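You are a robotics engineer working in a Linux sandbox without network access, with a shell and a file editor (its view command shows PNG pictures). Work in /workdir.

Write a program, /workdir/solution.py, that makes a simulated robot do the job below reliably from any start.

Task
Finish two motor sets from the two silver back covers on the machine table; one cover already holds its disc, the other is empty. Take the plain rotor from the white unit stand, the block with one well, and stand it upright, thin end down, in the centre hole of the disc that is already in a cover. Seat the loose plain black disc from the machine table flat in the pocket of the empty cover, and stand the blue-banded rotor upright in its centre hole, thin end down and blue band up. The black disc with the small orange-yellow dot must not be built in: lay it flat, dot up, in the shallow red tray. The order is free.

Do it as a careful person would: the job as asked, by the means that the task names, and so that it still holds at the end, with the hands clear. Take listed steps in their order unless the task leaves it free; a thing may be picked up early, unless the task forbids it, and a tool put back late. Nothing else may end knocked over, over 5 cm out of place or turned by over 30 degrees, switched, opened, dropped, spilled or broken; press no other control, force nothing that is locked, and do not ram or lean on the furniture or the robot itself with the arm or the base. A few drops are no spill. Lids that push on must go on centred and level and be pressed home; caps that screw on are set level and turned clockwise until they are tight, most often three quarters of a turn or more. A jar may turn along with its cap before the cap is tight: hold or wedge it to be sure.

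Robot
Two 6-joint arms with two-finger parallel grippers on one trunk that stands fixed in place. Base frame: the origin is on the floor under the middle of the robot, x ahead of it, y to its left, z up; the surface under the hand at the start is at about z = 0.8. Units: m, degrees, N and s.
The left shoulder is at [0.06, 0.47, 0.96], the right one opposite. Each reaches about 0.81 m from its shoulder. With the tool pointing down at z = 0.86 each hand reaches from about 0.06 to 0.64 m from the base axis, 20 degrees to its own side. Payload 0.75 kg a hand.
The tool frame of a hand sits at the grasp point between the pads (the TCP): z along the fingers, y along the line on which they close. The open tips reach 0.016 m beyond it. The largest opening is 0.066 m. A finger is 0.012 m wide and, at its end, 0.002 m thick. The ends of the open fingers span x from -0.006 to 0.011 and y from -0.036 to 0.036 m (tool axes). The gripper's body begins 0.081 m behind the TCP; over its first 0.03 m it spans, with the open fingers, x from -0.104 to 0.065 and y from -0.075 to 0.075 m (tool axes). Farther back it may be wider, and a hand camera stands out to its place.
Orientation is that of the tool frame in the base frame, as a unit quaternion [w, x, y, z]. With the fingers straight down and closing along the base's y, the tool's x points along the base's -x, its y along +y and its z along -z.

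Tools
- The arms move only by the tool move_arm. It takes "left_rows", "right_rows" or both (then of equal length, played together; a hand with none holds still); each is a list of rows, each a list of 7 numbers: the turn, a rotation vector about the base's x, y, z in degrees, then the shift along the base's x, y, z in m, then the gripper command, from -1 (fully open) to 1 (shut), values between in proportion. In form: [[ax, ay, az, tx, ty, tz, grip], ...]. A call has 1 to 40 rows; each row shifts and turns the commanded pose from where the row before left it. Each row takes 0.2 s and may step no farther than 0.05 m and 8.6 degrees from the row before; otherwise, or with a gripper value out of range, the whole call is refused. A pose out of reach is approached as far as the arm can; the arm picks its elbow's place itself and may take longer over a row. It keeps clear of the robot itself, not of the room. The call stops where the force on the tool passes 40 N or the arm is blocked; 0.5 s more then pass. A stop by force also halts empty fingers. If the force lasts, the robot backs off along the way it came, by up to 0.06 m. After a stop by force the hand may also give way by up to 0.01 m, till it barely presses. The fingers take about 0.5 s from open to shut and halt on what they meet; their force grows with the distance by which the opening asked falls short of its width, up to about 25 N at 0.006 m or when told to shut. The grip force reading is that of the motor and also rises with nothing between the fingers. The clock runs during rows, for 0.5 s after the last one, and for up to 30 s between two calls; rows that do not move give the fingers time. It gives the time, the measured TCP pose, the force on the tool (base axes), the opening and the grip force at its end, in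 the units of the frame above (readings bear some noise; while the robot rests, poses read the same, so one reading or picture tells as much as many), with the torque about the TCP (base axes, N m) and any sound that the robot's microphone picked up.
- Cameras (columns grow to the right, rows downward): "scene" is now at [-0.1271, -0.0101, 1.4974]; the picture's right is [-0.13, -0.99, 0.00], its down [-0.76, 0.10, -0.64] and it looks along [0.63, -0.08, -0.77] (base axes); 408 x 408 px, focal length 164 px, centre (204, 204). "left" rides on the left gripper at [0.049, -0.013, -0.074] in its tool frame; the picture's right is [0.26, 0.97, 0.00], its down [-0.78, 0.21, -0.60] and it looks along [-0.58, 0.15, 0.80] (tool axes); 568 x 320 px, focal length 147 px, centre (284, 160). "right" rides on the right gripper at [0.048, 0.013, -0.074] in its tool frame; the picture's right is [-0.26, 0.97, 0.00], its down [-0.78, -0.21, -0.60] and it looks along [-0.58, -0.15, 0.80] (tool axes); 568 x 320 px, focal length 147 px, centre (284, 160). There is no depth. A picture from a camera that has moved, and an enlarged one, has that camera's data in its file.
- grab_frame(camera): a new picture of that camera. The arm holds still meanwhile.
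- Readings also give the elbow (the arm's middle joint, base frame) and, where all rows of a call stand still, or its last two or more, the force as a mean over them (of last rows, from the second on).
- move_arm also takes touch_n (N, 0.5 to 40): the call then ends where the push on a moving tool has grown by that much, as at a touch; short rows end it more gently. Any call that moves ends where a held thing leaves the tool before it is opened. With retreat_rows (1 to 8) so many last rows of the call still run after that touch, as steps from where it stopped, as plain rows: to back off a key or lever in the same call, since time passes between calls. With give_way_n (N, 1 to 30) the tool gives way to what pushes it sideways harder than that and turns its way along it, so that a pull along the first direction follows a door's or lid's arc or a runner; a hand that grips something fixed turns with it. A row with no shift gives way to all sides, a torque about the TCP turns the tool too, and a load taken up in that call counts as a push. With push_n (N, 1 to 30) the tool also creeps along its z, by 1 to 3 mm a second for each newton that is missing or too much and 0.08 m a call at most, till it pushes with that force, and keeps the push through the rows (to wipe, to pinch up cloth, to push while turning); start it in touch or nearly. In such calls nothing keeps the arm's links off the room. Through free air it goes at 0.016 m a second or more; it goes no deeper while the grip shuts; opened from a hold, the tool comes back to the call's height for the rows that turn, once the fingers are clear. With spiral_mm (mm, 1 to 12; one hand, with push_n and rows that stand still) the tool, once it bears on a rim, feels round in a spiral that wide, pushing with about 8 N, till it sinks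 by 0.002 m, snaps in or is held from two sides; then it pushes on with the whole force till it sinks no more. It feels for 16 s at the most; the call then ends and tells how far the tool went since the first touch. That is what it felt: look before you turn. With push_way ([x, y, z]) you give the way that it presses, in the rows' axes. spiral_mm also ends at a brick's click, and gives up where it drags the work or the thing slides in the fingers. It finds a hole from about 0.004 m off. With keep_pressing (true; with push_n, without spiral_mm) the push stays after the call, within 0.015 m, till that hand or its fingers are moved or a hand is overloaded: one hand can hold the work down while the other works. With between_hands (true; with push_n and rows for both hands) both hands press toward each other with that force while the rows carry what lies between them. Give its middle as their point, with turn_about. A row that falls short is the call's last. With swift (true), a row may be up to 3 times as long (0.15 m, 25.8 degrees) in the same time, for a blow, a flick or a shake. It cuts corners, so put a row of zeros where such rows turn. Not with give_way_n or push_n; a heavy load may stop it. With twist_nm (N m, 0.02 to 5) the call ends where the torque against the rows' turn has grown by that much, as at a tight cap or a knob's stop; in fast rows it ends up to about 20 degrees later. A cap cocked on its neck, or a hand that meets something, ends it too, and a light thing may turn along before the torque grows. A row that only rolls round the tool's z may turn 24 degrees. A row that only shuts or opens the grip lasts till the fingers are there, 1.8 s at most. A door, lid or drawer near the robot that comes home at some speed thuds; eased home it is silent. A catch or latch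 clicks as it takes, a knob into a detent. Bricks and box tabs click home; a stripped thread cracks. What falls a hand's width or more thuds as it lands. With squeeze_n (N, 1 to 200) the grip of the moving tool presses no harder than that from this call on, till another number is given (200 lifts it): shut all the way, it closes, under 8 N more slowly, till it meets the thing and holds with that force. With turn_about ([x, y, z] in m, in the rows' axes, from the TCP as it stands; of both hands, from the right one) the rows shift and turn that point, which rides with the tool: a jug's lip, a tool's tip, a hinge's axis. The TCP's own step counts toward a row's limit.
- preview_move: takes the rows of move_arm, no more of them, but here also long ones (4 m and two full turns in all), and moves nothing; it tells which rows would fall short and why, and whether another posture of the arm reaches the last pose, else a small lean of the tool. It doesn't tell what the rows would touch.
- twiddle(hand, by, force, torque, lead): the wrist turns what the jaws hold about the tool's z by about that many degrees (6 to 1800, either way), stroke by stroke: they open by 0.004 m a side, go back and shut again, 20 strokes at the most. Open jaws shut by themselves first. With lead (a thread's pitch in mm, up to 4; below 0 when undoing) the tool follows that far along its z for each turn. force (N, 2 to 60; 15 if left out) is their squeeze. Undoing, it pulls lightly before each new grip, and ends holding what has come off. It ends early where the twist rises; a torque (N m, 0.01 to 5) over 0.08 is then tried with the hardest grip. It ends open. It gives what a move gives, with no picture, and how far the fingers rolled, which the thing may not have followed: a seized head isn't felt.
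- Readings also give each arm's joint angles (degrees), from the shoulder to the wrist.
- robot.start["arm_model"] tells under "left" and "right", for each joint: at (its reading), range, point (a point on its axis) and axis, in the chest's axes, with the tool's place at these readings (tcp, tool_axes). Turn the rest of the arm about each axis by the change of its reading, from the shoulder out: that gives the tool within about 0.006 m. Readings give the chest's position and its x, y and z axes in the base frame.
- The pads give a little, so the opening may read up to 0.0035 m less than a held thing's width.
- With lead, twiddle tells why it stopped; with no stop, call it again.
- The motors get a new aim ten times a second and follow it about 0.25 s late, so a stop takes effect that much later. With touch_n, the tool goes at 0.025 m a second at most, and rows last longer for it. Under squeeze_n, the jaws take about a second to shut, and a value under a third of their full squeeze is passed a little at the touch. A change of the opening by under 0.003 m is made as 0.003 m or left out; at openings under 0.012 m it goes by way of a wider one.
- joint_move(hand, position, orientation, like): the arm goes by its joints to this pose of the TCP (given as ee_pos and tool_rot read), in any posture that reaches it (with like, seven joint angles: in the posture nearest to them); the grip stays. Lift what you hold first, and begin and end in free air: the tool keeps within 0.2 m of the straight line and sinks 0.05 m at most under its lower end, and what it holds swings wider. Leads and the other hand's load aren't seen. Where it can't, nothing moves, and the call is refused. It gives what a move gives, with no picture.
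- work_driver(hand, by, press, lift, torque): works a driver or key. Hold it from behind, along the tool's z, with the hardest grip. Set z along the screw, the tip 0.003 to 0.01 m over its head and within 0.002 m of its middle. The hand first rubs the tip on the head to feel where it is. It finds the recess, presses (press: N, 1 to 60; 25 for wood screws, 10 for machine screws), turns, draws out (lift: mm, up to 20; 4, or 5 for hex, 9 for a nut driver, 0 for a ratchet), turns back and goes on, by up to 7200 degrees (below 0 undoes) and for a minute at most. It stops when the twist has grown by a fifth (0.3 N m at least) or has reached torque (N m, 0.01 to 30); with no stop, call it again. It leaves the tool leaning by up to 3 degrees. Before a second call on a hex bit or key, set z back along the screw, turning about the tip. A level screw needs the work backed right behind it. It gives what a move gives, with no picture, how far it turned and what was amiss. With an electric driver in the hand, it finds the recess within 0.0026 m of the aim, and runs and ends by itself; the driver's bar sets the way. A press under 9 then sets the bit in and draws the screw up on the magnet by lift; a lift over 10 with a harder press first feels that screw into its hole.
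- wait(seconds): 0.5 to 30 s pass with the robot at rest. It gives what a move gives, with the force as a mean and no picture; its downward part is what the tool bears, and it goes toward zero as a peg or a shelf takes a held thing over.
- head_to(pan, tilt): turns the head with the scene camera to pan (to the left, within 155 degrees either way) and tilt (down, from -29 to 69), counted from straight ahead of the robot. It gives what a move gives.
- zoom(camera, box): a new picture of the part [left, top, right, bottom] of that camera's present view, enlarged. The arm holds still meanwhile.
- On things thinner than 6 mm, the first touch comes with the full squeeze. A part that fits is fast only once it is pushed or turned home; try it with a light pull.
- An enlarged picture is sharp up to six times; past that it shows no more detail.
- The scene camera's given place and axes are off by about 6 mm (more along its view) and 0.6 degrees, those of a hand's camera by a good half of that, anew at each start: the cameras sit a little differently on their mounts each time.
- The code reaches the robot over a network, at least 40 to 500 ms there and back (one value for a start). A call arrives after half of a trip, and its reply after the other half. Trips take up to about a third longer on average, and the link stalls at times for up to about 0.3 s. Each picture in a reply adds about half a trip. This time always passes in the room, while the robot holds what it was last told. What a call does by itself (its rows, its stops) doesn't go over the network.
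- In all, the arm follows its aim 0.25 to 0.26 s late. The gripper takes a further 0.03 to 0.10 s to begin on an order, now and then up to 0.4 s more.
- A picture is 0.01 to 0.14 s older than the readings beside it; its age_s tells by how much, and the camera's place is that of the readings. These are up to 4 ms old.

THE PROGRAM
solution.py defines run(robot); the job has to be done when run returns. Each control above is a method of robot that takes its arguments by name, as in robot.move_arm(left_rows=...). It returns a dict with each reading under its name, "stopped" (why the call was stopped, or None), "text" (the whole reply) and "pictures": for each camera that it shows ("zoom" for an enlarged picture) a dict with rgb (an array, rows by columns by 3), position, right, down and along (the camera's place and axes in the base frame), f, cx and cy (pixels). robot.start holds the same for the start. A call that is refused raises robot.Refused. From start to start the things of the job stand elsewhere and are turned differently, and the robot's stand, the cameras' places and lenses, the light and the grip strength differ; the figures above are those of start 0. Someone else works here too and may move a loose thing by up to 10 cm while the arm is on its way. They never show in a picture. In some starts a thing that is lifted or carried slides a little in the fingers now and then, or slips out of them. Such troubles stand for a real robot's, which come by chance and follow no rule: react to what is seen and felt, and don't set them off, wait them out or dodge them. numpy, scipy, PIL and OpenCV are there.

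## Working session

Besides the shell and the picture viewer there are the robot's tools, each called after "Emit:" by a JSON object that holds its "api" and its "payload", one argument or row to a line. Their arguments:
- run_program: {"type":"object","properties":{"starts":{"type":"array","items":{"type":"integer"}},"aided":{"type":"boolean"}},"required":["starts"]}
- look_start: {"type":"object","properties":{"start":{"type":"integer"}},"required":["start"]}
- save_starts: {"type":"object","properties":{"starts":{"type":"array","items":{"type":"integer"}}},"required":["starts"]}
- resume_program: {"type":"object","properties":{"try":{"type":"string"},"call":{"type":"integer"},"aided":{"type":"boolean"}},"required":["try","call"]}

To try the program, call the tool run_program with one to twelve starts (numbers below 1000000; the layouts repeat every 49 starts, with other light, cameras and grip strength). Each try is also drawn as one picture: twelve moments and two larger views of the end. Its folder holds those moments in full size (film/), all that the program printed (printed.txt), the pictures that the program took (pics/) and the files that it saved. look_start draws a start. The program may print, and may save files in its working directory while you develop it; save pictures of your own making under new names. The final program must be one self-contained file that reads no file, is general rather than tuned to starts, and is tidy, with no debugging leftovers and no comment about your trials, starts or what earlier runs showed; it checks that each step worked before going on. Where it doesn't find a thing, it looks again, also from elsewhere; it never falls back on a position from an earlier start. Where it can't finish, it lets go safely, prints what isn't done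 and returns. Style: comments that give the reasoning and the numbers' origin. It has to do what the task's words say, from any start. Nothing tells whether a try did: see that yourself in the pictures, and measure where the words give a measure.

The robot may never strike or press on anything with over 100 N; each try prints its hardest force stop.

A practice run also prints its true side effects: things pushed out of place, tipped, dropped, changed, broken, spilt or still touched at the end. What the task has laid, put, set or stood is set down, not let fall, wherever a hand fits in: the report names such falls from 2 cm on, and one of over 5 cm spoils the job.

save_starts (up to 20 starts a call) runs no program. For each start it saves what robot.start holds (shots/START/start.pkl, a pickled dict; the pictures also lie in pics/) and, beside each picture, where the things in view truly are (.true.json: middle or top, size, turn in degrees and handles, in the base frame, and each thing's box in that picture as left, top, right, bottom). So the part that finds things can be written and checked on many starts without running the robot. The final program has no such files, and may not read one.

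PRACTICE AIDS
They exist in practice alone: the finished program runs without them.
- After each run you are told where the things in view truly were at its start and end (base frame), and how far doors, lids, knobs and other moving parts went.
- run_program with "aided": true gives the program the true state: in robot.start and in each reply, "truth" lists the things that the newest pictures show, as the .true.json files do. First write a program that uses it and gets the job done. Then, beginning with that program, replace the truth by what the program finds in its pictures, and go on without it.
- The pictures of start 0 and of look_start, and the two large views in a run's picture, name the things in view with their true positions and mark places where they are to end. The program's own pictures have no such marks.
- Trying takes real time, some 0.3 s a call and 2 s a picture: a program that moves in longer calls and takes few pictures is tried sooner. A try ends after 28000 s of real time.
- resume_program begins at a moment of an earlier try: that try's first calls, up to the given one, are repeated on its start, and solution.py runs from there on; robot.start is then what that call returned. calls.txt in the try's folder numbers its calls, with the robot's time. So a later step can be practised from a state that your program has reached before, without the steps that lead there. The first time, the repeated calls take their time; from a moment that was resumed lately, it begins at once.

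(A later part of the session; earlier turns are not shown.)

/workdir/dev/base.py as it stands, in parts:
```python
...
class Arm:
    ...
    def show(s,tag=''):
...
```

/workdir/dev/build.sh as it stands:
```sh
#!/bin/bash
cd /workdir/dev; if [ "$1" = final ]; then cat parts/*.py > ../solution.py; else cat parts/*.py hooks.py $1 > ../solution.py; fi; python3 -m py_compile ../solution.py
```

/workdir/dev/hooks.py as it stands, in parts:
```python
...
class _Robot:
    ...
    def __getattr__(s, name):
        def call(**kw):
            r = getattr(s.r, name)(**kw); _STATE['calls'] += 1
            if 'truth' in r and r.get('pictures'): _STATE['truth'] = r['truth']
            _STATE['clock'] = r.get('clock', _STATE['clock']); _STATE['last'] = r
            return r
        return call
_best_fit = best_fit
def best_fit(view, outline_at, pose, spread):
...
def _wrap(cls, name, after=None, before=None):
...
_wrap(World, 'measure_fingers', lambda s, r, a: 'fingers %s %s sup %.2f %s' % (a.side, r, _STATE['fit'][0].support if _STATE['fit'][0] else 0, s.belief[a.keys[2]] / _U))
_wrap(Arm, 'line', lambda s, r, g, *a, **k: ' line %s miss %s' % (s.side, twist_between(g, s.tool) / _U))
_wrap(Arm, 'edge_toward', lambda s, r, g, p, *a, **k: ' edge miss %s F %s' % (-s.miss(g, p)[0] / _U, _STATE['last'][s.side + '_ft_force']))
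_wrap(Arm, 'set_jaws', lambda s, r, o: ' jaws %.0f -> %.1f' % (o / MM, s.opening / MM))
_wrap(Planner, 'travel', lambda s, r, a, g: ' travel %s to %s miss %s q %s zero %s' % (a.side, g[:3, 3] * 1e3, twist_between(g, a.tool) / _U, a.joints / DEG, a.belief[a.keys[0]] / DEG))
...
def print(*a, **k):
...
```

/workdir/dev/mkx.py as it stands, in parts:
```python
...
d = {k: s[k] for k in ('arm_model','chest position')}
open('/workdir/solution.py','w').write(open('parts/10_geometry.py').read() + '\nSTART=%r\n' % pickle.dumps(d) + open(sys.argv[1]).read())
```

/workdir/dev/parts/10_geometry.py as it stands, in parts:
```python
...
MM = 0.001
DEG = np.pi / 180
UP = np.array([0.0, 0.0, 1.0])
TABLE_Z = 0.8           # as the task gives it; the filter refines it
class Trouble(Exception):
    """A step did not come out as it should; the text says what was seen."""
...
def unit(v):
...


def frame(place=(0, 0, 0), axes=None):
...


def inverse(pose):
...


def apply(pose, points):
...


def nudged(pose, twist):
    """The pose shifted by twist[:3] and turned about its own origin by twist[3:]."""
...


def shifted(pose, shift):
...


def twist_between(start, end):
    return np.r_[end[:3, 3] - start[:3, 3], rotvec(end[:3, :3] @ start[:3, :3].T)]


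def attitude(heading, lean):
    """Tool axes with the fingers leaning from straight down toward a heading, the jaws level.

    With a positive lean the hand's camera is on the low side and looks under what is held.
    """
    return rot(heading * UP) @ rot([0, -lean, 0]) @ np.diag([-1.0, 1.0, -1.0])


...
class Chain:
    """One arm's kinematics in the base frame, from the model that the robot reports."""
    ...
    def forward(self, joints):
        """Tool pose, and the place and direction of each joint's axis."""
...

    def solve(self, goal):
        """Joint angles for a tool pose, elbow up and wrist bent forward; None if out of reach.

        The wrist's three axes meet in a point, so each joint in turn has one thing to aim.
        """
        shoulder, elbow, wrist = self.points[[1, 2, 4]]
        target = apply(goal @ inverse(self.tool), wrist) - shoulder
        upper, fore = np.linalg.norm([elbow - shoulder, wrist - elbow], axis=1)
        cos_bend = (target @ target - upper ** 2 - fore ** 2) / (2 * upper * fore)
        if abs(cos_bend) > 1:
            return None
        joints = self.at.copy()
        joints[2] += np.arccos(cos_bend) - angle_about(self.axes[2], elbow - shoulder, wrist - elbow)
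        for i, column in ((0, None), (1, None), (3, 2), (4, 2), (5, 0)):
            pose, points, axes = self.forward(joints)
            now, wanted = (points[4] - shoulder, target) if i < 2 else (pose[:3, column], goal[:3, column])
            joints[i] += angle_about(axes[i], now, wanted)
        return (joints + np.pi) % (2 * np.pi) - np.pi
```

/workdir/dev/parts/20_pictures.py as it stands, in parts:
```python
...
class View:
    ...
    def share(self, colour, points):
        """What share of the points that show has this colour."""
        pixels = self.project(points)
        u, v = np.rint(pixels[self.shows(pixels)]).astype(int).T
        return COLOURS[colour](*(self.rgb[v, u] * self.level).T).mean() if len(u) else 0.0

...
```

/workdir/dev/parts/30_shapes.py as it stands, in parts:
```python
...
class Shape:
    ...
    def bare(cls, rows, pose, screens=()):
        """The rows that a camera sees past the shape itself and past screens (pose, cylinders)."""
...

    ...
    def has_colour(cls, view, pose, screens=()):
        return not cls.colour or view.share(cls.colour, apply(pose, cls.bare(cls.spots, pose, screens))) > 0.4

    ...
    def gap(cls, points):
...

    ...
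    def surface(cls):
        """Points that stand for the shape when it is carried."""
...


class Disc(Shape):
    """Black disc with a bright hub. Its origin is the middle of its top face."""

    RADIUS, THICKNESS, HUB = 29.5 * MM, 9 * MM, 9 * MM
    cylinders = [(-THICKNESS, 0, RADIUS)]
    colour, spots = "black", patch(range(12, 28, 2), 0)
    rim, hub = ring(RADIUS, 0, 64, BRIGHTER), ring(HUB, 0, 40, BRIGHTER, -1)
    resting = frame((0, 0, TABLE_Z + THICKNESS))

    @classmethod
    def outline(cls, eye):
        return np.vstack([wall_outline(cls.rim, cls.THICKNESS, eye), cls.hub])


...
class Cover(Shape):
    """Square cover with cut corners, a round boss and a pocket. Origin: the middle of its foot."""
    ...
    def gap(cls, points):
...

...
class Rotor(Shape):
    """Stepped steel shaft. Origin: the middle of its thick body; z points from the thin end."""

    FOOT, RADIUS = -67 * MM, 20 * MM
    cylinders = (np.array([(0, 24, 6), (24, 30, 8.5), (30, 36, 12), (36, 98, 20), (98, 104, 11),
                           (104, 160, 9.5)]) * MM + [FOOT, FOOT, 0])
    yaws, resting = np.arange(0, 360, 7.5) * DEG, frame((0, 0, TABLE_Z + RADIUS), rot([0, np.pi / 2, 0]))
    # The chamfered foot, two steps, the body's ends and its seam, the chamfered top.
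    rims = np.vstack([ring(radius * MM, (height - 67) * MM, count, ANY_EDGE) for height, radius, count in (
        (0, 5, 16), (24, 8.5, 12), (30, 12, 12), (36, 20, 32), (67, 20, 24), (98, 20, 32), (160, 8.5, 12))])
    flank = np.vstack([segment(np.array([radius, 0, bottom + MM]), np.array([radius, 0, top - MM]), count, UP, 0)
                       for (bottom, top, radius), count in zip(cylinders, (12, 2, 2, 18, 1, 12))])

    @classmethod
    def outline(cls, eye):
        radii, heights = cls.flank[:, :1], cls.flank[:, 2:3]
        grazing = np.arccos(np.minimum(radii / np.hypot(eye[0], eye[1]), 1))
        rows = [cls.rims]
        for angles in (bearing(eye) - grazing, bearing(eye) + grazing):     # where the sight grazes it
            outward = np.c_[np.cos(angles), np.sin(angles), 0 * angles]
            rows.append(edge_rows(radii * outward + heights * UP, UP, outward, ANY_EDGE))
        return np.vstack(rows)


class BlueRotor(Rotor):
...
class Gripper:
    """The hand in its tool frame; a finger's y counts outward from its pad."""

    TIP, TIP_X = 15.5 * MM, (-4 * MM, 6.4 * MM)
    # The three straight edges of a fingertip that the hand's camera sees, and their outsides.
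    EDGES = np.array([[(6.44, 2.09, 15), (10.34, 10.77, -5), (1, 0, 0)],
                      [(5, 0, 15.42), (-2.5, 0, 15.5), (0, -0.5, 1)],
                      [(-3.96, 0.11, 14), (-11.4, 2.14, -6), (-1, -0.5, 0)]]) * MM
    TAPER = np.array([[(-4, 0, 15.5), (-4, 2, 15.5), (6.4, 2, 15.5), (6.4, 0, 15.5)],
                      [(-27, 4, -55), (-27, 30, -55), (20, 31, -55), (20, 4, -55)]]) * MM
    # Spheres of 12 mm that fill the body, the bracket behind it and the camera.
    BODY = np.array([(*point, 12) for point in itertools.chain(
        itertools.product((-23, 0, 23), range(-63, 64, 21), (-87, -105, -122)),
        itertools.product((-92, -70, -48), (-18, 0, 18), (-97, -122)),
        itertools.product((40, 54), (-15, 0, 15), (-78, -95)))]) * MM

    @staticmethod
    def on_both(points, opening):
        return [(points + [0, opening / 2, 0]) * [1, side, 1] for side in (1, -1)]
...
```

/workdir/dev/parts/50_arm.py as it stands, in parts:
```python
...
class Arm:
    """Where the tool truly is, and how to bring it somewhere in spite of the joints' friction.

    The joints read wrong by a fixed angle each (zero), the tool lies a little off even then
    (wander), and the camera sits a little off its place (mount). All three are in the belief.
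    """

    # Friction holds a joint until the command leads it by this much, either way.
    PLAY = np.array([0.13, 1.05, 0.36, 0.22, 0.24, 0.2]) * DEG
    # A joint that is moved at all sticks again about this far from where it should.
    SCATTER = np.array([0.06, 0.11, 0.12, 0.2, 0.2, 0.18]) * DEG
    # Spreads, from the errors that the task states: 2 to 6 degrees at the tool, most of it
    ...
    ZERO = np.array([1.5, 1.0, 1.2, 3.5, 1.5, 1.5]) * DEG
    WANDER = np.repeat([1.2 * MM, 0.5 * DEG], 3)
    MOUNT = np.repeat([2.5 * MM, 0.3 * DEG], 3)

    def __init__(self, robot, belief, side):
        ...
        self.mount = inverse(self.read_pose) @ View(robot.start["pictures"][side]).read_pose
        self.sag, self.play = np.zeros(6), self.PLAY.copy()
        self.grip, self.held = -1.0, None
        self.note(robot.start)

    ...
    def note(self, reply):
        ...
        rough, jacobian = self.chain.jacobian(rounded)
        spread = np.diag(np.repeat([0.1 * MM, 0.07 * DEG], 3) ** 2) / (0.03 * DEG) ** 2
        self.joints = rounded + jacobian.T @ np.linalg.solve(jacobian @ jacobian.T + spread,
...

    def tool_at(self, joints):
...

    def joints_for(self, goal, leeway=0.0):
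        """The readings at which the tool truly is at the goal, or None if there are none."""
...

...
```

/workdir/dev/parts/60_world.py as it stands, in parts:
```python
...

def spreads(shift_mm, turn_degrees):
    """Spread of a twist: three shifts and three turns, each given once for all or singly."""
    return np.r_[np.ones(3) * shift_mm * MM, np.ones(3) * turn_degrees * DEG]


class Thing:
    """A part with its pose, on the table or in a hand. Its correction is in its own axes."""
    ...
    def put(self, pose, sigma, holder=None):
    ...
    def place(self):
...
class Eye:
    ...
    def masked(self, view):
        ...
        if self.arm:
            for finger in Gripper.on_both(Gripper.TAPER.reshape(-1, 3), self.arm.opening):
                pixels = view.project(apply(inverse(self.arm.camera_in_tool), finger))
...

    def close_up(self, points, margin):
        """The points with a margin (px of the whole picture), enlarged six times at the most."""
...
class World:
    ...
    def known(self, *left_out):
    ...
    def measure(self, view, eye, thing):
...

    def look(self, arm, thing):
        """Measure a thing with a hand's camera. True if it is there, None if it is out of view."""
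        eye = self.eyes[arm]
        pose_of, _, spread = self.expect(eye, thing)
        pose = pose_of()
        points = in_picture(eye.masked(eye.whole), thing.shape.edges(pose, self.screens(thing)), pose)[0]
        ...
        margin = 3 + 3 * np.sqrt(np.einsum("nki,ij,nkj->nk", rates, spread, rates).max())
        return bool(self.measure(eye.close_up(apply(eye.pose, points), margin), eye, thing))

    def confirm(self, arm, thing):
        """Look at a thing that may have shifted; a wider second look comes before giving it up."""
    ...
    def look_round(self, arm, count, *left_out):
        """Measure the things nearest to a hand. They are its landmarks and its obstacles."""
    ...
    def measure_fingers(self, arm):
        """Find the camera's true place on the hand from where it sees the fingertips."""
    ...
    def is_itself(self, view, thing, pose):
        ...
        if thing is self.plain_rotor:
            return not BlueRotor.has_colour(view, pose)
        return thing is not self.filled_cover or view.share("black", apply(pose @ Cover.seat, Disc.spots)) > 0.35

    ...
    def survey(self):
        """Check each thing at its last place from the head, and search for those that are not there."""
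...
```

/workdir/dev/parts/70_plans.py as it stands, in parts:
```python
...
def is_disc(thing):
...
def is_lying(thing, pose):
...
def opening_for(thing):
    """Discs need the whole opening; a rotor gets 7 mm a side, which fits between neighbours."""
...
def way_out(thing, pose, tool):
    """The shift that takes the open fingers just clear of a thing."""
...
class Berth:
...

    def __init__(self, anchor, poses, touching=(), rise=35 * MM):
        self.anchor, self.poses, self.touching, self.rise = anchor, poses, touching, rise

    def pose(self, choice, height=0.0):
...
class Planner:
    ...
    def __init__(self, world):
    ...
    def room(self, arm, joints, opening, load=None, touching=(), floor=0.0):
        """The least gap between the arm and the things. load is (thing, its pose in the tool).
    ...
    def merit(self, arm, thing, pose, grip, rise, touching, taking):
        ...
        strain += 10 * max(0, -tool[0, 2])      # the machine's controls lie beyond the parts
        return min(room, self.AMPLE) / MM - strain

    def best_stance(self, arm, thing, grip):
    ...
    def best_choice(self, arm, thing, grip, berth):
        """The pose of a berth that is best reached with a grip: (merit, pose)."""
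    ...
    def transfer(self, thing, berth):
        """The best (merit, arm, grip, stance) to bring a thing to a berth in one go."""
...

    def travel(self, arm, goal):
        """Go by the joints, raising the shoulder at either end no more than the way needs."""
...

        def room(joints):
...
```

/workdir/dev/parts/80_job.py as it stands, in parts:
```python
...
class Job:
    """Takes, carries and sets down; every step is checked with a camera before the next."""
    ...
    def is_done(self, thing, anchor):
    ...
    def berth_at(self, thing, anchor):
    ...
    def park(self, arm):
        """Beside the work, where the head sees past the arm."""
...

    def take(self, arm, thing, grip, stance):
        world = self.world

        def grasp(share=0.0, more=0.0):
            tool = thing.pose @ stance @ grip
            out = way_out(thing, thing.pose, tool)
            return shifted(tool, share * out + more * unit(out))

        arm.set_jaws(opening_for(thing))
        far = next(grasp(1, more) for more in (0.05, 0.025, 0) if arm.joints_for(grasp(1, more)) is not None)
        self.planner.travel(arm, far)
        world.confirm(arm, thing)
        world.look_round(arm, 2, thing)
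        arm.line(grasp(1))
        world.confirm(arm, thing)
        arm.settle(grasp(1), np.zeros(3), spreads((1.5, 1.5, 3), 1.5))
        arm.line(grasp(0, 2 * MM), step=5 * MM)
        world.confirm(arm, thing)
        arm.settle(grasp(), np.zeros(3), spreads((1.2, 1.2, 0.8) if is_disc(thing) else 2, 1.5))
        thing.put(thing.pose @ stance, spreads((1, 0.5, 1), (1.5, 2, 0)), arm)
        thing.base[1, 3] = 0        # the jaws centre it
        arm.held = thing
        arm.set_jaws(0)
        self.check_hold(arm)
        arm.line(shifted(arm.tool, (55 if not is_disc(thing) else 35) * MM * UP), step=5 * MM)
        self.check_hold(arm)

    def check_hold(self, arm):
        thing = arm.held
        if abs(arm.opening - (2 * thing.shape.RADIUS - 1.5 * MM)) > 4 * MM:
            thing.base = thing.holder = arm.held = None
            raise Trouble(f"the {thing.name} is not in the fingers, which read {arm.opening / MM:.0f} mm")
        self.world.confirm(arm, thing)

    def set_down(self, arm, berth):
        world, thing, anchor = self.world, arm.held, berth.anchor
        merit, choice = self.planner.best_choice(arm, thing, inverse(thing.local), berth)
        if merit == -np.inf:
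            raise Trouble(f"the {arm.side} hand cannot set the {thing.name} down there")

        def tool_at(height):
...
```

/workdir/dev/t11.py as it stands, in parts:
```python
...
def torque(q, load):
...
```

```bash
cd /workdir/dev; python3 - <<'EOF'
import re
p='parts/10_geometry.py'; s=open(p).read()
s=s.replace('''    def solve(self, goal):
''','''    def torques(self, joints, load):
        """Gravity's torque on each joint (N m): of the arm itself, and of a load (kg) at the TCP.

        The masses of upper arm, forearm and hand are those usual for an arm of this build.
        """
        pose, points, axes = self.forward(joints)
        shoulder, elbow, wrist = points[[1, 2, 4]]
        places = np.array([0.26 * shoulder + 0.74 * elbow, 0.37 * elbow + 0.63 * wrist,
                           (wrist + pose[:3, 3]) / 2, pose[:3, 3]])
        per_kg = (np.cross(places[:, None] - points, -9.81 * UP) * axes).sum(2)
        per_kg[0, 2:] = per_kg[1, 3:] = 0
        return np.array([0.79, 0.74, 0.7]) @ per_kg[:3], load * per_kg[3]

    def solve(self, goal):
''')
s=s.replace('''def twist_between(''','''def upright_at(pose):
    """A frame with the base's axes at the origin of a pose, in that pose's coordinates."""
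    return frame(axes=pose[:3, :3].T)


def twist_between(''')
open(p,'w').write(s)

p='parts/20_pictures.py'; s=open(p).read()
s=s.replace('''        """What share of the points that show has this colour."""''','''        """What share of the points that show has this colour; nan if hardly any show."""''')
s=s.replace('''.mean() if len(u) else 0.0''','''.mean() if len(u) > 5 else np.nan''')
open(p,'w').write(s)

p='parts/30_shapes.py'; s=open(p).read()
s=s.replace('''        return not cls.colour or view.share(cls.colour, apply(pose, cls.bare(cls.spots, pose, screens))) > 0.4''',
'''        """False only if the colour should show and does not."""
        return not (cls.colour and view.share(cls.colour, apply(pose, cls.bare(cls.spots, pose, screens))) < 0.4)''')
s=s.replace('''    RADIUS, THICKNESS, HUB = 29.5 * MM, 9 * MM, 9 * MM
''','''    RADIUS, THICKNESS, HUB, MASS = 29.5 * MM, 9 * MM, 9 * MM, 0.15
''')
s=s.replace('''    FOOT, RADIUS = -67 * MM, 20 * MM
''','''    FOOT, RADIUS, MASS = -67 * MM, 20 * MM, 0.65
''')
s=s.replace('''    # Spheres of 12 mm''','''    # With its bow and its slide, this is what a finger hides from the camera.
    HULL = np.vstack([*TAPER, np.array([(20, 41, -41), (22, 50, -66), (-27, 0, -80)]) * MM])
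    # Spheres of 12 mm''')
open(p,'w').write(s)

p='parts/60_world.py'; s=open(p).read()
s=s.replace("Gripper.on_both(Gripper.TAPER.reshape(-1, 3), self.arm.opening)","Gripper.on_both(Gripper.HULL, self.arm.opening)")
s=s.replace('''            return not BlueRotor.has_colour(view, pose)
''','''            return not view.share("blue", apply(pose, BlueRotor.bare(BlueRotor.spots, pose))) > 0.4
''')
s=s.replace('''    def look(self, arm, thing):
        """Measure a thing with a hand's camera. True if it is there, None if it is out of view."""''','''    def look(self, arm, thing):
        """Measure a thing with a hand's camera. True if it is there, None if it is out of view.

        What the hand holds is measured in the same picture, which ties the two together best.
        """''')
s=s.replace('''        return bool(self.measure(eye.close_up(apply(eye.pose, points), margin), eye, thing))
''','''        view = eye.close_up(apply(eye.pose, points), margin)
        if arm.held not in (None, thing):
            self.measure(view, eye, arm.held)
        return bool(self.measure(view, eye, thing))
''')
s=s.replace('''def spreads(shift_mm, turn_degrees):
    """Spread of a twist: three shifts and three turns, each given once for all or singly."""
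    return np.r_[np.ones(3) * shift_mm * MM, np.ones(3) * turn_degrees * DEG]


''','')
open(p,'w').write(s)
p='parts/10_geometry.py'; s=open(p).read()
s=s.replace('''def attitude(''','''def spreads(shift_mm, turn_degrees):
    """Spread of a twist: three shifts and three turns, each given once for all or singly."""
    return np.r_[np.ones(3) * shift_mm * MM, np.ones(3) * turn_degrees * DEG]


def attitude(''')
open(p,'w').write(s)

p='parts/50_arm.py'; s=open(p).read()
a=s.index('    # Friction holds a joint'); b=s.index('    # A joint that is moved at all')
s=s[:a]+'''    # Friction holds a joint until the command leads it by this much, either way. The
    # shoulder's grows with its torque.
    PLAY = np.array([0.13, 0.2, 0.36, 0.22, 0.24, 0.2]) * DEG
    PLAY_PER_NM = np.array([0, 0.16, 0, 0, 0, 0]) * DEG
    # How far a joint sinks under a load's torque.
    GIVE_PER_NM = np.array([0, 0.5, 0.25, 0.8, 0.8, 0.8]) * DEG
    # A rotor is near the payload. Above about 11.3 N m (as Chain.torques counts them) the
    # shoulder still holds and sinks, but no longer rises.
    SHOULDER_LIMIT = 10.7
'''+s[b:]
s=s.replace('''    WANDER = np.repeat([1.2 * MM, 0.5 * DEG], 3)
    MOUNT = np.repeat([2.5 * MM, 0.3 * DEG], 3)
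''','''    WANDER, MOUNT = spreads(1.2, 0.5), spreads(2.5, 0.3)
''')
s=s.replace("spread = np.diag(np.repeat([0.1 * MM, 0.07 * DEG], 3) ** 2) / (0.03 * DEG) ** 2","spread = np.diag(spreads(0.1, 0.07) ** 2) / (0.03 * DEG) ** 2")
s=s.replace('''        self.sag, self.play = np.zeros(6), self.PLAY.copy()
''','''        self.sag, self.friction, self.limit = np.zeros(6), np.ones(6), self.SHOULDER_LIMIT
''')
a=s.index('    def joints_for(')
s=s[:a]+'''    def in_range(self, joints, leeway=0.0):
        low, high = self.chain.roomy.T
        return ((joints > low - leeway) & (joints < high + leeway)).all()

    def joints_for(self, goal, leeway=0.0):
        """The readings at which the tool truly is at the goal, or None if there are none."""
        joints = self.chain.solve(nudged(goal, -self.belief[self.keys[1]]))
        if joints is None:
            return None
        joints = joints - self.belief[self.keys[0]]
        return joints if self.in_range(joints, leeway) else None

    def torques(self, joints, thing=None):
        thing = thing or self.held
        return self.chain.torques(joints, thing.shape.MASS if thing else 0.0)

    def overload(self, joints, thing=None):
        """By how much the shoulder is too weak to rise here with a thing (or with what it holds)."""
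        return sum(self.torques(joints, thing))[1] - self.limit

    def aim(self, joints, way=0.0):
        """The command that holds the joints at these readings, or draws them along a way."""
        own, load = self.torques(joints)
        sag = self.sag - self.GIVE_PER_NM * load
        sag[1] -= (0.31 * own[1] - 0.85) * DEG      # the arm's own weight is not fully balanced
        return joints + sag + way * self.friction * (self.PLAY + self.PLAY_PER_NM * np.abs(own + load))

    def send(self, aims):
        """Command these joint angles, a row each."""
        rows = []
        for aim in aims:
            goal = self.chain.pose(aim)
            step = twist_between(self.command, goal)
            parts = int(max(np.linalg.norm(step[:3]) / 0.048, np.linalg.norm(step[3:]) / (8.3 * DEG))) + 1
            rows += [[*(step[3:] / parts / DEG).tolist(), *(step[:3] / parts).tolist(), self.grip]] * parts
            self.command = goal
        for first in range(0, len(rows), 40):
            reply = self.robot.move_arm(**{self.side + "_rows": rows[first:first + 40]})
            self.note(reply)
            if reply["stopped"]:
                self.command, self.sag = self.read_pose, np.zeros(6)
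                raise Trouble(f"the {self.side} arm stopped: {reply['stopped']}")

    def follow(self, path, learn=True):
        """Go through these joint readings.

        Each joint's command leads it by its play and its sag. At the end the lead is taken
        back, or the joint would creep on. What is still missing then corrects the lead.
        """
        path = np.vstack([self.joints, path])
        ways = np.tanh(np.diff(path, axis=0) / (0.01 * DEG))
        aims = [self.aim(joints, way) for joints, way in zip(path[1:], ways)]
        self.send([self.aim(path[0], 0.8 * ways[0]), *aims, aims[-1], self.aim(path[-1])])
        short = (path[-1] - self.joints) * np.abs(ways[-1])
        if short[1] < -1.5 * DEG and self.overload(self.joints) > -1.5:     # it stalls sooner than thought
            self.limit += min(0, self.overload(self.joints) - 0.4)
        elif learn:
            if np.abs(path[-1] - path[0]).max() < 2 * DEG:  # the sag is unchanged, so doubt the friction too
                play = np.abs(aims[-1] - self.aim(path[-1])) + 0.1 * DEG
                self.friction = np.clip(self.friction + 0.25 * ways[-1] * short / play, 0.7, 1.4)
                short = 0.4 * short
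            self.sag = np.clip(self.sag + short, -1.5 * DEG, 1.5 * DEG)

    def miss(self, joints, part, goal):
        """What a part (a frame in the tool) lacks of a goal, as a twist, and its Jacobian.

        Discs and rotors are round, so a turn about the part's z does not count as a miss.
        """
        tool, jacobian = self.tool_at(joints), self.chain.jacobian(joints + self.belief[self.keys[0]])[1]
        pose = tool @ part
        jacobian[:3] += np.cross(jacobian[3:].T, pose[:3, 3] - tool[:3, 3]).T
        return np.r_[goal[:3, 3] - pose[:3, 3], np.cross(pose[:3, 2], goal[:3, 2])], jacobian

    def best_step(self, joints, part, goal, tolerance, choices):
        """The step toward a goal by that choice of joints which is expected to leave the least."""
        error, jacobian = self.miss(joints, part, goal)
        error, rates, options = error / tolerance, jacobian / tolerance[:, None], []
        may_rise = self.overload(joints) < 0
        for chosen in choices:
            used = rates * chosen
            step = np.linalg.solve(used.T @ used + np.eye(6) / (3 * DEG) ** 2, used.T @ error)
            if may_rise or step[1] >= 0:
                options.append((((error - used @ step) ** 2).sum() + ((used * self.SCATTER) ** 2).sum(), step))
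        return min(options, key=lambda option: option[0])[1]

    def line(self, part, goal, step=10 * MM, tolerance=spreads(0.1, (0.1, 0.1, 3)), learn=True):
        """Bring a part straight to a goal. Where the shoulder cannot rise, the hand swings
        round the part's axis, so that the elbow can do its work."""
        start = self.tool @ part
        twist = self.miss(self.joints, part, goal)[0]
        count = int(max(np.linalg.norm(twist[:3]) / step, np.linalg.norm(twist[3:]) / (3 * DEG))) + 1
        path = [self.joints]
        for k in range(count):
            joints, waypoint = path[-1], nudged(start, twist * (k + 1) / count)
            chosen = np.ones(6)
            if self.overload(joints) > 0:
                chosen[1] = self.best_step(joints, part, waypoint, tolerance, [chosen, chosen - np.eye(6)[1]])[1] > 0
            for _ in range(3):
                joints = joints + self.best_step(joints, part, waypoint, tolerance, [chosen, chosen * [1, 0, 1, 1, 1, 1]])
            if not self.in_range(joints, 10 * DEG):
                raise Trouble(f"the {self.side} arm does not reach")
            path.append(joints)
        self.follow(path[1:], learn)

    def shift(self, shift, **options):
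        part = upright_at(self.tool)
        self.line(part, shifted(self.tool @ part, shift), **options)

    def edge_toward(self, part, goal, tolerance, learn=True):
        """A small move, by those joints whose help is worth more than their scatter."""
        choices = list(itertools.product((0, 1), repeat=6))[1:]
        self.follow([self.joints + self.best_step(self.joints, part, goal, tolerance, choices)], learn)

    def settle(self, part, goal, tolerance, tries=6):
        """Correct until a part is within the tolerance of its goal; whether it is."""
        for count in range(tries + 1):
            error = self.miss(self.joints, part, goal)[0] / tolerance
            if max(np.hypot(*error[:2]), np.abs(error[2:]).max()) < 1:
                return True
            if count < tries:
                self.edge_toward(part, goal, tolerance)
        return False

    def set_jaws(self, opening):
        """Open to a width, or shut with 0. The command is linear from 66 mm to nothing."""
        self.grip = float(np.clip(1 - opening / (33 * MM), -1, 1))
        self.send([self.aim(self.joints)] * 4)


'''
open(p,'w').write(s)
EOF
```

```text
(no output)
```

```bash
cd /workdir/dev; python3 - <<'EOF'
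p='parts/50_arm.py'; s=open(p).read()
a=s.index('    def best_step('); b=s.index('    def shift(')
s=s[:a]+'''    def step_by(self, chosen, error, jacobian, tolerance):
        """The step of some joints that best removes an error, and what it is expected to leave."""
        error, rates = error / tolerance, jacobian * chosen / tolerance[:, None]
        step = np.linalg.solve(rates.T @ rates + np.eye(6) / (3 * DEG) ** 2, rates.T @ error)
        return step, ((error - rates @ step) ** 2).sum() + ((rates * self.SCATTER) ** 2).sum()

    def line(self, part, goal, step=10 * MM, tolerance=spreads(0.1, (0.1, 0.1, 3)), learn=True):
        """Bring a part straight to a goal. Where the shoulder cannot rise, the hand swings
        round the part's axis, which lets the elbow do the lifting."""
        start = self.tool @ part
        twist = self.miss(self.joints, part, goal)[0]
        count = int(max(np.linalg.norm(twist[:3]) / step, np.linalg.norm(twist[3:]) / (3 * DEG))) + 1
        path = [self.joints]
        for k in range(count):
            waypoint = nudged(start, twist * (k + 1) / count)
            for chosen in (1, 1, 1, 1, 1, 1), (1, 0, 1, 1, 1, 1):
                joints = path[-1]
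                for _ in range(3):
                    joints = joints + self.step_by(chosen, *self.miss(joints, part, waypoint), tolerance)[0]
                if self.can_go(path[-1], joints):
                    break
            if not self.in_range(joints, 10 * DEG):
                raise Trouble(f"the {self.side} arm does not reach")
            path.append(joints)
        self.follow(path[1:], learn)

'''+s[b:]
s=s.replace('''        choices = list(itertools.product((0, 1), repeat=6))[1:]
        self.follow([self.joints + self.best_step(self.joints, part, goal, tolerance, choices)], learn)
''','''        miss = self.miss(self.joints, part, goal)
        options = [self.step_by(chosen, *miss, tolerance) for chosen in itertools.product((0, 1), repeat=6)][1:]
        ends = (self.joints + step for step, _ in sorted(options, key=lambda option: option[1]))
        self.follow([next(end for end in ends if self.can_go(self.joints, end))], learn)
''')
s=s.replace('''    def aim(self''','''    def can_go(self, joints, onward):
        return onward[1] >= joints[1] or self.overload(joints) < 0

    def aim(self''')
open(p,'w').write(s)

p='parts/70_plans.py'; s=open(p).read()
s=s.replace('''    def __init__(self, anchor, poses, touching=(), rise=35 * MM):
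        self.anchor, self.poses, self.touching, self.rise = anchor, poses, touching, rise
''','''    def __init__(self, anchor, poses, touching=(), rise=35 * MM):
        self.anchor, self.poses, self.touching, self.rise = anchor, poses, touching, rise
''')
s=s.replace('''        return min(room, self.AMPLE) / MM - strain
''','''        overload = arm.overload(postures[0], thing)
        strain += 3 * max(0, overload + 0.5)
        if overload > -0.3 and not is_lying(thing, pose):   # to swing round it the hand must be aslant
            aslant = np.cross(unit((tool[:3, 3] - arm.chain.shoulder) * [1, 1, 0]), tool[:3, 2])[2]
            strain += 30 * max(0, 0.4 - abs(aslant))
        return min(room, self.AMPLE) / MM - strain
''')
a=s.index('    def travel(')
s=s[:a]+'''    def rise_to_clear(self, thing):
        """How far a held thing has to go straight up to be free of the table and its neighbours."""
        points = apply(thing.pose, thing.shape.surface())
        for rise in np.arange(0, 80, 5) * MM:
            raised = points + rise * UP
            if raised[:, 2].min() > TABLE_Z + 35 * MM and all(
                    other.shape.gap(apply(inverse(other.pose), raised)).min() > 15 * MM
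                    for other in self.world.known(thing)):
                break
        return rise

    def free_room(self, arm, joints, floor=10 * MM):
        load = (arm.held, arm.held.local) if arm.held else None
        return self.room(arm, joints, arm.opening, load, floor=TABLE_Z + floor)

    def relieve(self, arm):
        """Draw a load in with wrist and elbow until the shoulder can lift it."""
        steps = np.array([(0, 0, *step, 0) for step in itertools.product((-1, 0, 1), (-4, 0, 4), (-3, 0, 3))]) * DEG
        path, least = [arm.joints], min(self.free_room(arm, arm.joints, 25 * MM), 15 * MM) - 2 * MM
        while arm.overload(path[-1]) > -0.2:
            now = arm.overload(path[-1])
            lighter = (joints for joints in sorted(path[-1] + steps, key=arm.overload)
                       if arm.overload(joints) < now - 0.01 and arm.in_range(joints, 3 * DEG))
            onward = next((joints for joints in lighter if self.free_room(arm, joints, 25 * MM) > least), None)
            if onward is None:
                break
            path.append(onward)
        if len(path) > 1:
            arm.follow(path[1:])

    def travel(self, arm, goal):
        """Go by the joints, raising the shoulder at either end no more than the way needs."""
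        if arm.held:
            self.relieve(arm)
        start, end = arm.joints, arm.joints_for(goal, 10 * DEG)
        if end is None:
            raise Trouble(f"the {arm.side} arm does not reach")
        ends = np.array([arm.tool[:3, 3], goal[:3, 3]])
        at_ends = np.array([self.free_room(arm, start), self.free_room(arm, end)])
        shoulder, best = np.eye(6)[1] * DEG, (-np.inf, None)
        for first, last in sorted(itertools.product((0, 3, 6, 10, 15, 22, 30), repeat=2), key=sum):
            corners, path, spare = [start, start - first * shoulder, end - last * shoulder, end], [start], np.inf
            for a, b in zip(corners, corners[1:]):      # rows of 4 degrees a joint, 2 at the arm's root
                count = int(np.ceil(np.abs((b - a) / [2, 2, 2.5, 4, 4, 5]).max() / DEG))
                path += [a + (b - a) * (k + 1) / count for k in range(count)]
            for before, joints in zip(path, path[1:]):  # 25 mm to spare, or less close to an end that has less
                away = np.linalg.norm(ends - arm.tool_at(joints)[:3, 3], axis=1)
                spare = min(spare, self.free_room(arm, joints) - min(25 * MM, *(at_ends + 0.25 * away - 3 * MM)),
                            np.inf if arm.can_go(before, joints) else -14 * MM)
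                if spare < best[0]:
                    break
            best = max(best, (spare, path[1:]), key=lambda option: option[0])
            if spare >= 0:
                break
        if best[0] < -15 * MM:
            raise Trouble(f"the {arm.side} arm has no clear way")
        arm.follow(best[1])


'''
open(p,'w').write(s)

p='parts/80_job.py'; s=open(p).read()
a=s.index('    def take(')
s=s[:a]+'''    def take(self, arm, thing, grip, stance):
        world, part = self.world, inverse(grip)
        out = way_out(thing, thing.pose, thing.pose @ stance @ grip)

        def short_of_it(share, more=0.0):
            """The pose at which the thing would lie in a hand that is still on its way in."""
            return shifted(thing.pose, share * out + more * unit(out))

        arm.set_jaws(opening_for(thing))
        stands = [short_of_it(1, more) @ stance @ grip for more in (0.05, 0.025, 0)]
        self.planner.travel(arm, next((tool for tool in stands if arm.joints_for(tool) is not None), stands[-1]))
        world.confirm(arm, thing)
        world.look_round(arm, 2, thing)
        arm.line(part, short_of_it(1))
        world.confirm(arm, thing)
        arm.settle(part, short_of_it(1), spreads((1.5, 1.5, 3), (1.5, 1.5, 4)))
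        out = way_out(thing, thing.pose, arm.tool)
        arm.line(part, short_of_it(0, 2 * MM), step=5 * MM)
        world.confirm(arm, thing)
        arm.settle(part, thing.pose, spreads((1.2, 1.2, 0.8) if is_disc(thing) else 2, (1.5, 1.5, 4)))
        arm.set_jaws(0)
        # The jaws centre the thing. Its y is laid along them, as it can slide only across that.
        local = inverse(arm.tool) @ thing.pose
        across = unit(np.cross([0, 1, 0], local[:3, 2]))
        local = frame(local[:3, 3] * [1, 0, 1], np.c_[across, np.cross(local[:3, 2], across), local[:3, 2]])
        thing.put(arm.tool @ local, spreads((1, 0.5, 1), (1.5, 2, 0)), arm)
        arm.held = thing
        self.check_hold(arm)

    def check_hold(self, arm):
        thing = arm.held
        if abs(arm.opening - (2 * thing.shape.RADIUS - 1.5 * MM)) > 4 * MM:
            thing.base = thing.holder = arm.held = None
            raise Trouble(f"the {thing.name} is not in the fingers, which read {arm.opening / MM:.0f} mm")
        self.world.confirm(arm, thing)

    def lift(self, arm):
        """Straight up until the load is clear. Only a rotor in a hole has to keep its line."""
        thing = arm.held
        if is_disc(thing) or is_lying(thing, thing.pose):
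            tolerance = spreads((3, 3, 0.3), (1, 1, 3))
        else:
            tolerance = spreads(0.1, (0.1, 0.1, 3))
        goal = shifted(thing.pose, self.planner.rise_to_clear(thing) * UP)
        for _ in range(3):
            if thing.place[2] > goal[2, 3] - 7 * MM:
                return
            arm.line(thing.local, goal, 4 * MM, tolerance)
        raise Trouble(f"the {thing.name} does not come up")

    def set_down(self, arm, berth):
        world, thing, anchor = self.world, arm.held, berth.anchor
        self.lift(arm)
        self.check_hold(arm)
        merit, choice = self.planner.best_choice(arm, thing, inverse(thing.local), berth)
        if merit == -np.inf:
            raise Trouble(f"the {arm.side} hand cannot set the {thing.name} down there")

        def goal(height):
            return berth.pose(choice, height)

        def look():
            self.check_hold(arm)
            world.confirm(arm, anchor)

        self.planner.travel(arm, goal(berth.rise) @ inverse(thing.local))
        look()
        world.look_round(arm, 2, anchor)
        if not is_disc(thing):
            self.insert(arm, goal, look)
        else:
            arm.line(thing.local, goal(10 * MM))
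            look()
            arm.settle(thing.local, goal(6 * MM), spreads((0.8, 0.8, 2), (1.5, 1.5, 4)))
            arm.edge_toward(thing.local, goal(-2 * MM), spreads((0.6, 0.6, 1.5), (2, 2, 4)), learn=False)
        self.let_go(arm)
        if is_disc(thing) and anchor is world.empty_cover:
            thing.shape = SeatedDisc
            thing.put(anchor.pose @ Cover.seat, spreads((1.5, 1.5, 2), (3, 3, 0)))
            anchor.shape = Cover
            world.confirm(arm, anchor)
        world.confirm(arm, thing)

    def insert(self, arm, goal, look):
        depth, rotor, down = Cover.seat[2, 3], arm.held, frame(Rotor.FOOT * UP)

        def foot_to(height):
            """The foot, and its goal at a height above the disc's face."""
            return rotor.local @ down, goal(depth + height) @ down

        def height():
            return -arm.miss(arm.joints, *foot_to(0))[0][2]

        for _ in range(6):
            arm.line(*foot_to(6 * MM))
            look()
            arm.settle(*foot_to(3 * MM), spreads((0.6, 0.6, 1.5), (1.5, 1.5, 5)))
            arm.edge_toward(*foot_to(-8 * MM), spreads((0.5, 0.5, 2), (2, 2, 5)), learn=False)
            if height() < -3 * MM:
                break
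        else:
            raise Trouble("the rotor does not go in")
        for _ in range(3):
            arm.line(*foot_to(-depth - 3 * MM), step=3 * MM, learn=False)
            if height() < -depth + 3 * MM:
                break

    def let_go(self, arm):
        thing = arm.held
        thing.put(thing.pose, spreads(2, (2, 2, 0)))
        arm.held = None
        arm.set_jaws(opening_for(thing))
        arm.shift(way_out(thing, thing.pose, arm.tool) + (30 * MM * UP if is_disc(thing) else 0), step=5 * MM)

    def run(self):
        world = self.world
        for arm in world.arms:
            self.park(arm)
        world.survey()
        for arm in world.arms:
            world.measure_fingers(arm)
        for thing, anchor in self.steps:
            berth = self.berth_at(thing, anchor)
            merit, arm, grip, stance = self.planner.transfer(thing, berth)
            print(thing.name, merit, arm and arm.side)
            if arm:
                for other in world.arms:
                    if other is not arm:
                        self.park(other)
                self.take(arm, thing, grip, stance)
                self.set_down(arm, berth)
            print("done", self.is_done(thing, anchor))


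def run(robot):
    Job(robot).run()


'''
open(p,'w').write(s)

p='hooks.py'; s=open(p).read()
a=s.index("_wrap(Arm, 'line'"); b=s.index("_wrap(Arm, 'set_jaws'")
s=s[:a]+'''def _F(s): return np.array(_STATE['last'][s.side + '_ft_force']).round().astype(int)
_wrap(Arm, 'line', lambda s, r, p, g, *a, **k: ' line miss %s F %s over %.1f' % (-s.miss(s.joints, p, g)[0][:5] / _U[:5], _F(s), s.overload(s.joints)))
_wrap(Arm, 'edge_toward', lambda s, r, p, g, *a, **k: ' edge miss %s F %s' % (-s.miss(s.joints, p, g)[0][:5] / _U[:5], _F(s)))
_wrap(Planner, 'relieve', lambda s, r, a: ' relieved q %s over %.1f limit %.1f' % (a.joints / DEG, a.overload(a.joints), a.limit))
_follow = Arm.follow; _MOVES = []
def _f(self, path, learn=True):
    before = self.joints.copy(); full = np.vstack([before, path]); way = np.tanh((full[-1] - full[-2]) / (0.01 * DEG)); aim = self.aim(full[-1], way)
    _follow(self, path, learn)
    _MOVES.append(dict(side=self.side, mass=self.held.shape.MASS if self.held else 0, path=full, way=way, aim=aim, after=self.joints.copy(), F=_STATE['last'][self.side + '_ft_force'], learn=learn, call=_STATE['calls']))
    pickle.dump(_MOVES, open('moves.pkl', 'wb'))
Arm.follow = _f
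'''+s[b:]
s=s.replace("""            if 'truth' in r and r.get('pictures'): _STATE['truth'] = r['truth']
""","""            if 'truth' in r and r.get('pictures'):
                new = [x for x in r['truth'] if 'centre' in x]
                twin = lambda x, y: x['name'] == y['name'] and (x['name'] not in ('back cover', 'inertia disc') or np.linalg.norm(np.subtract(x['centre'], y['centre'])) < 0.06)
                _STATE['truth'] = [x for x in _STATE['truth'] if not any(twin(x, y) for y in new)] + new
""")
open(p,'w').write(s)
EOF
./build.sh; cat > lg.sh <<'EOF'
#!/bin/bash
# lg.sh RUN [from] [to]
cat /workdir/runs/$1*/log.txt | sed 's/  */ /g; s/\[ /[/g; s/ \]/]/g; s/blue-banded/blue/; s/ true \[[^]]*\]//; s/\.\([] ]\)/\1/g; s/ [0-9.]*s$//' | cut -c1-170 | sed -n "${2:-1},${3:-\$}p"
EOF
chmod +x lg.sh
```

```text
(no output)
```

Emit:
{"api": "run_program", "payload": {
  "starts": [1],
  "aided": true
}}

```text
start 1: the program ran to its end; ended at 132 s after 63 calls; force stops 0; side effects: test disc is still touched; picture: runs/018_start1/film.png
truly, at the start (base frame, m): rotor middle [0.477, 0.015, 0.912], turned -90.0 degrees; inertia disc bore top [0.415, 0.18, 0.798], turned -102.0 degrees; inertia disc middle [0.308, -0.147, 0.804], turned 114.0 degrees; back cover pocket top [0.461, -0.1, 0.813], turned 173.0 degrees; blue banded rotor middle [0.455, -0.302, 0.82], turned -90.0 degrees; inertia disc bore top [0.308, -0.147, 0.785], turned -63.0 degrees; test disc middle [0.323, 0.053, 0.806], turned 171.0 degrees; red reject tray top [0.742, -0.263, 0.803], turned 2.0 degrees; bench scale middle [0.41, -0.5, 0.809], turned -90.0 degrees; back cover middle [0.461, -0.1, 0.812], turned 175.0 degrees; arbor press ram middle [0.66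, -0.5, 1.123], slid to 0.0 (shut 0.0, open 0.039); bench scale tare button middle [0.324, -0.555, 0.819], slid to -0.0 (shut 0.0, open 0.002); top drawer middle [0.436, 0.576, 0.637], slid to 0.0 (shut 0.0, open 0.34); white unit stand middle [0.477, 0.015, 0.834], turned -90.0 degrees; arbor press lever middle [0.666, -0.545, 1.228], turned to -0.0 degrees (shut 0.0, open 90.0); green rack middle [0.595, -0.04, 0.811], turned -90.0 degrees
truly, at the end (base frame, m): rotor middle [0.416, 0.18, 0.88], turned -27.0 degrees; inertia disc bore top [0.415, 0.18, 0.798], turned -102.0 degrees; inertia disc middle [0.308, -0.147, 0.804], turned 114.0 degrees; back cover pocket top [0.461, -0.1, 0.813], turned 173.0 degrees; blue banded rotor middle [0.455, -0.302, 0.82], turned -90.0 degrees; inertia disc bore top [0.308, -0.147, 0.785], turned -63.0 degrees; test disc middle [0.722, -0.266, 0.82], turned 170.0 degrees; red reject tray top [0.742, -0.263, 0.803], turned 2.0 degrees; red reject tray middle [0.742, -0.263, 0.815], turned 2.0 degrees; green rack middle [0.595, -0.04, 0.811], turned -90.0 degrees; back cover middle [0.461, -0.1, 0.812], turned 175.0 degrees; inertia disc middle [0.415, 0.18, 0.817], turned -90.0 degrees; back cover middle [0.415, 0.18, 0.812], turned -90.0 degrees; white unit stand middle [0.477, 0.015, 0.834], turned -90.0 degrees; arbor press ram middle [0.66, -0.5, 1.123], slid to 0.0 (shut 0.0, open 0.039); bench scale middle [0.41, -0.5, 0.809], turned -90.0 degrees
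truly, parts that move: arbor press ram slides from 0 (shut) to 39 (open) mm: 0 at the start, 0 to 0 on the way, 0 at the end; bench scale tare button slides from 0 (shut) to 2 (open) mm: -0 at the start, -0 to -0 on the way, -0 at the end; top drawer slides from 0 (shut) to 340 (open) mm: 0 at the start, 0 to 0 on the way, 0 at the end; arbor press lever turns from 0 (shut) to 90 (open) degrees: -0 at the start, -0 to -0 on the way, -0 at the end; gauge measure button slides from 0 (shut) to 4 (open) mm: -0 at the start, -0 to -0 on the way, -0 at the end; gauge probe slides from 0 (shut) to 60 (open) mm: -0 at the start, -0 to -0 on the way, -0 at the end; press power switch turns from 0 (shut) to 90 (open) degrees: 90 at the start, 90 to 90 on the way, 90 at the end; index button slides from 0 (shut) to 4 (open) mm: -0 at the start, -0 to -0 on the way, -0 at the end
plain rotor 7.61361052895103 left
done True
dotted disc 6.988616772788628 right
CRASH <run_path>.Trouble: the right camera does not show the dotted disc where it should be
```

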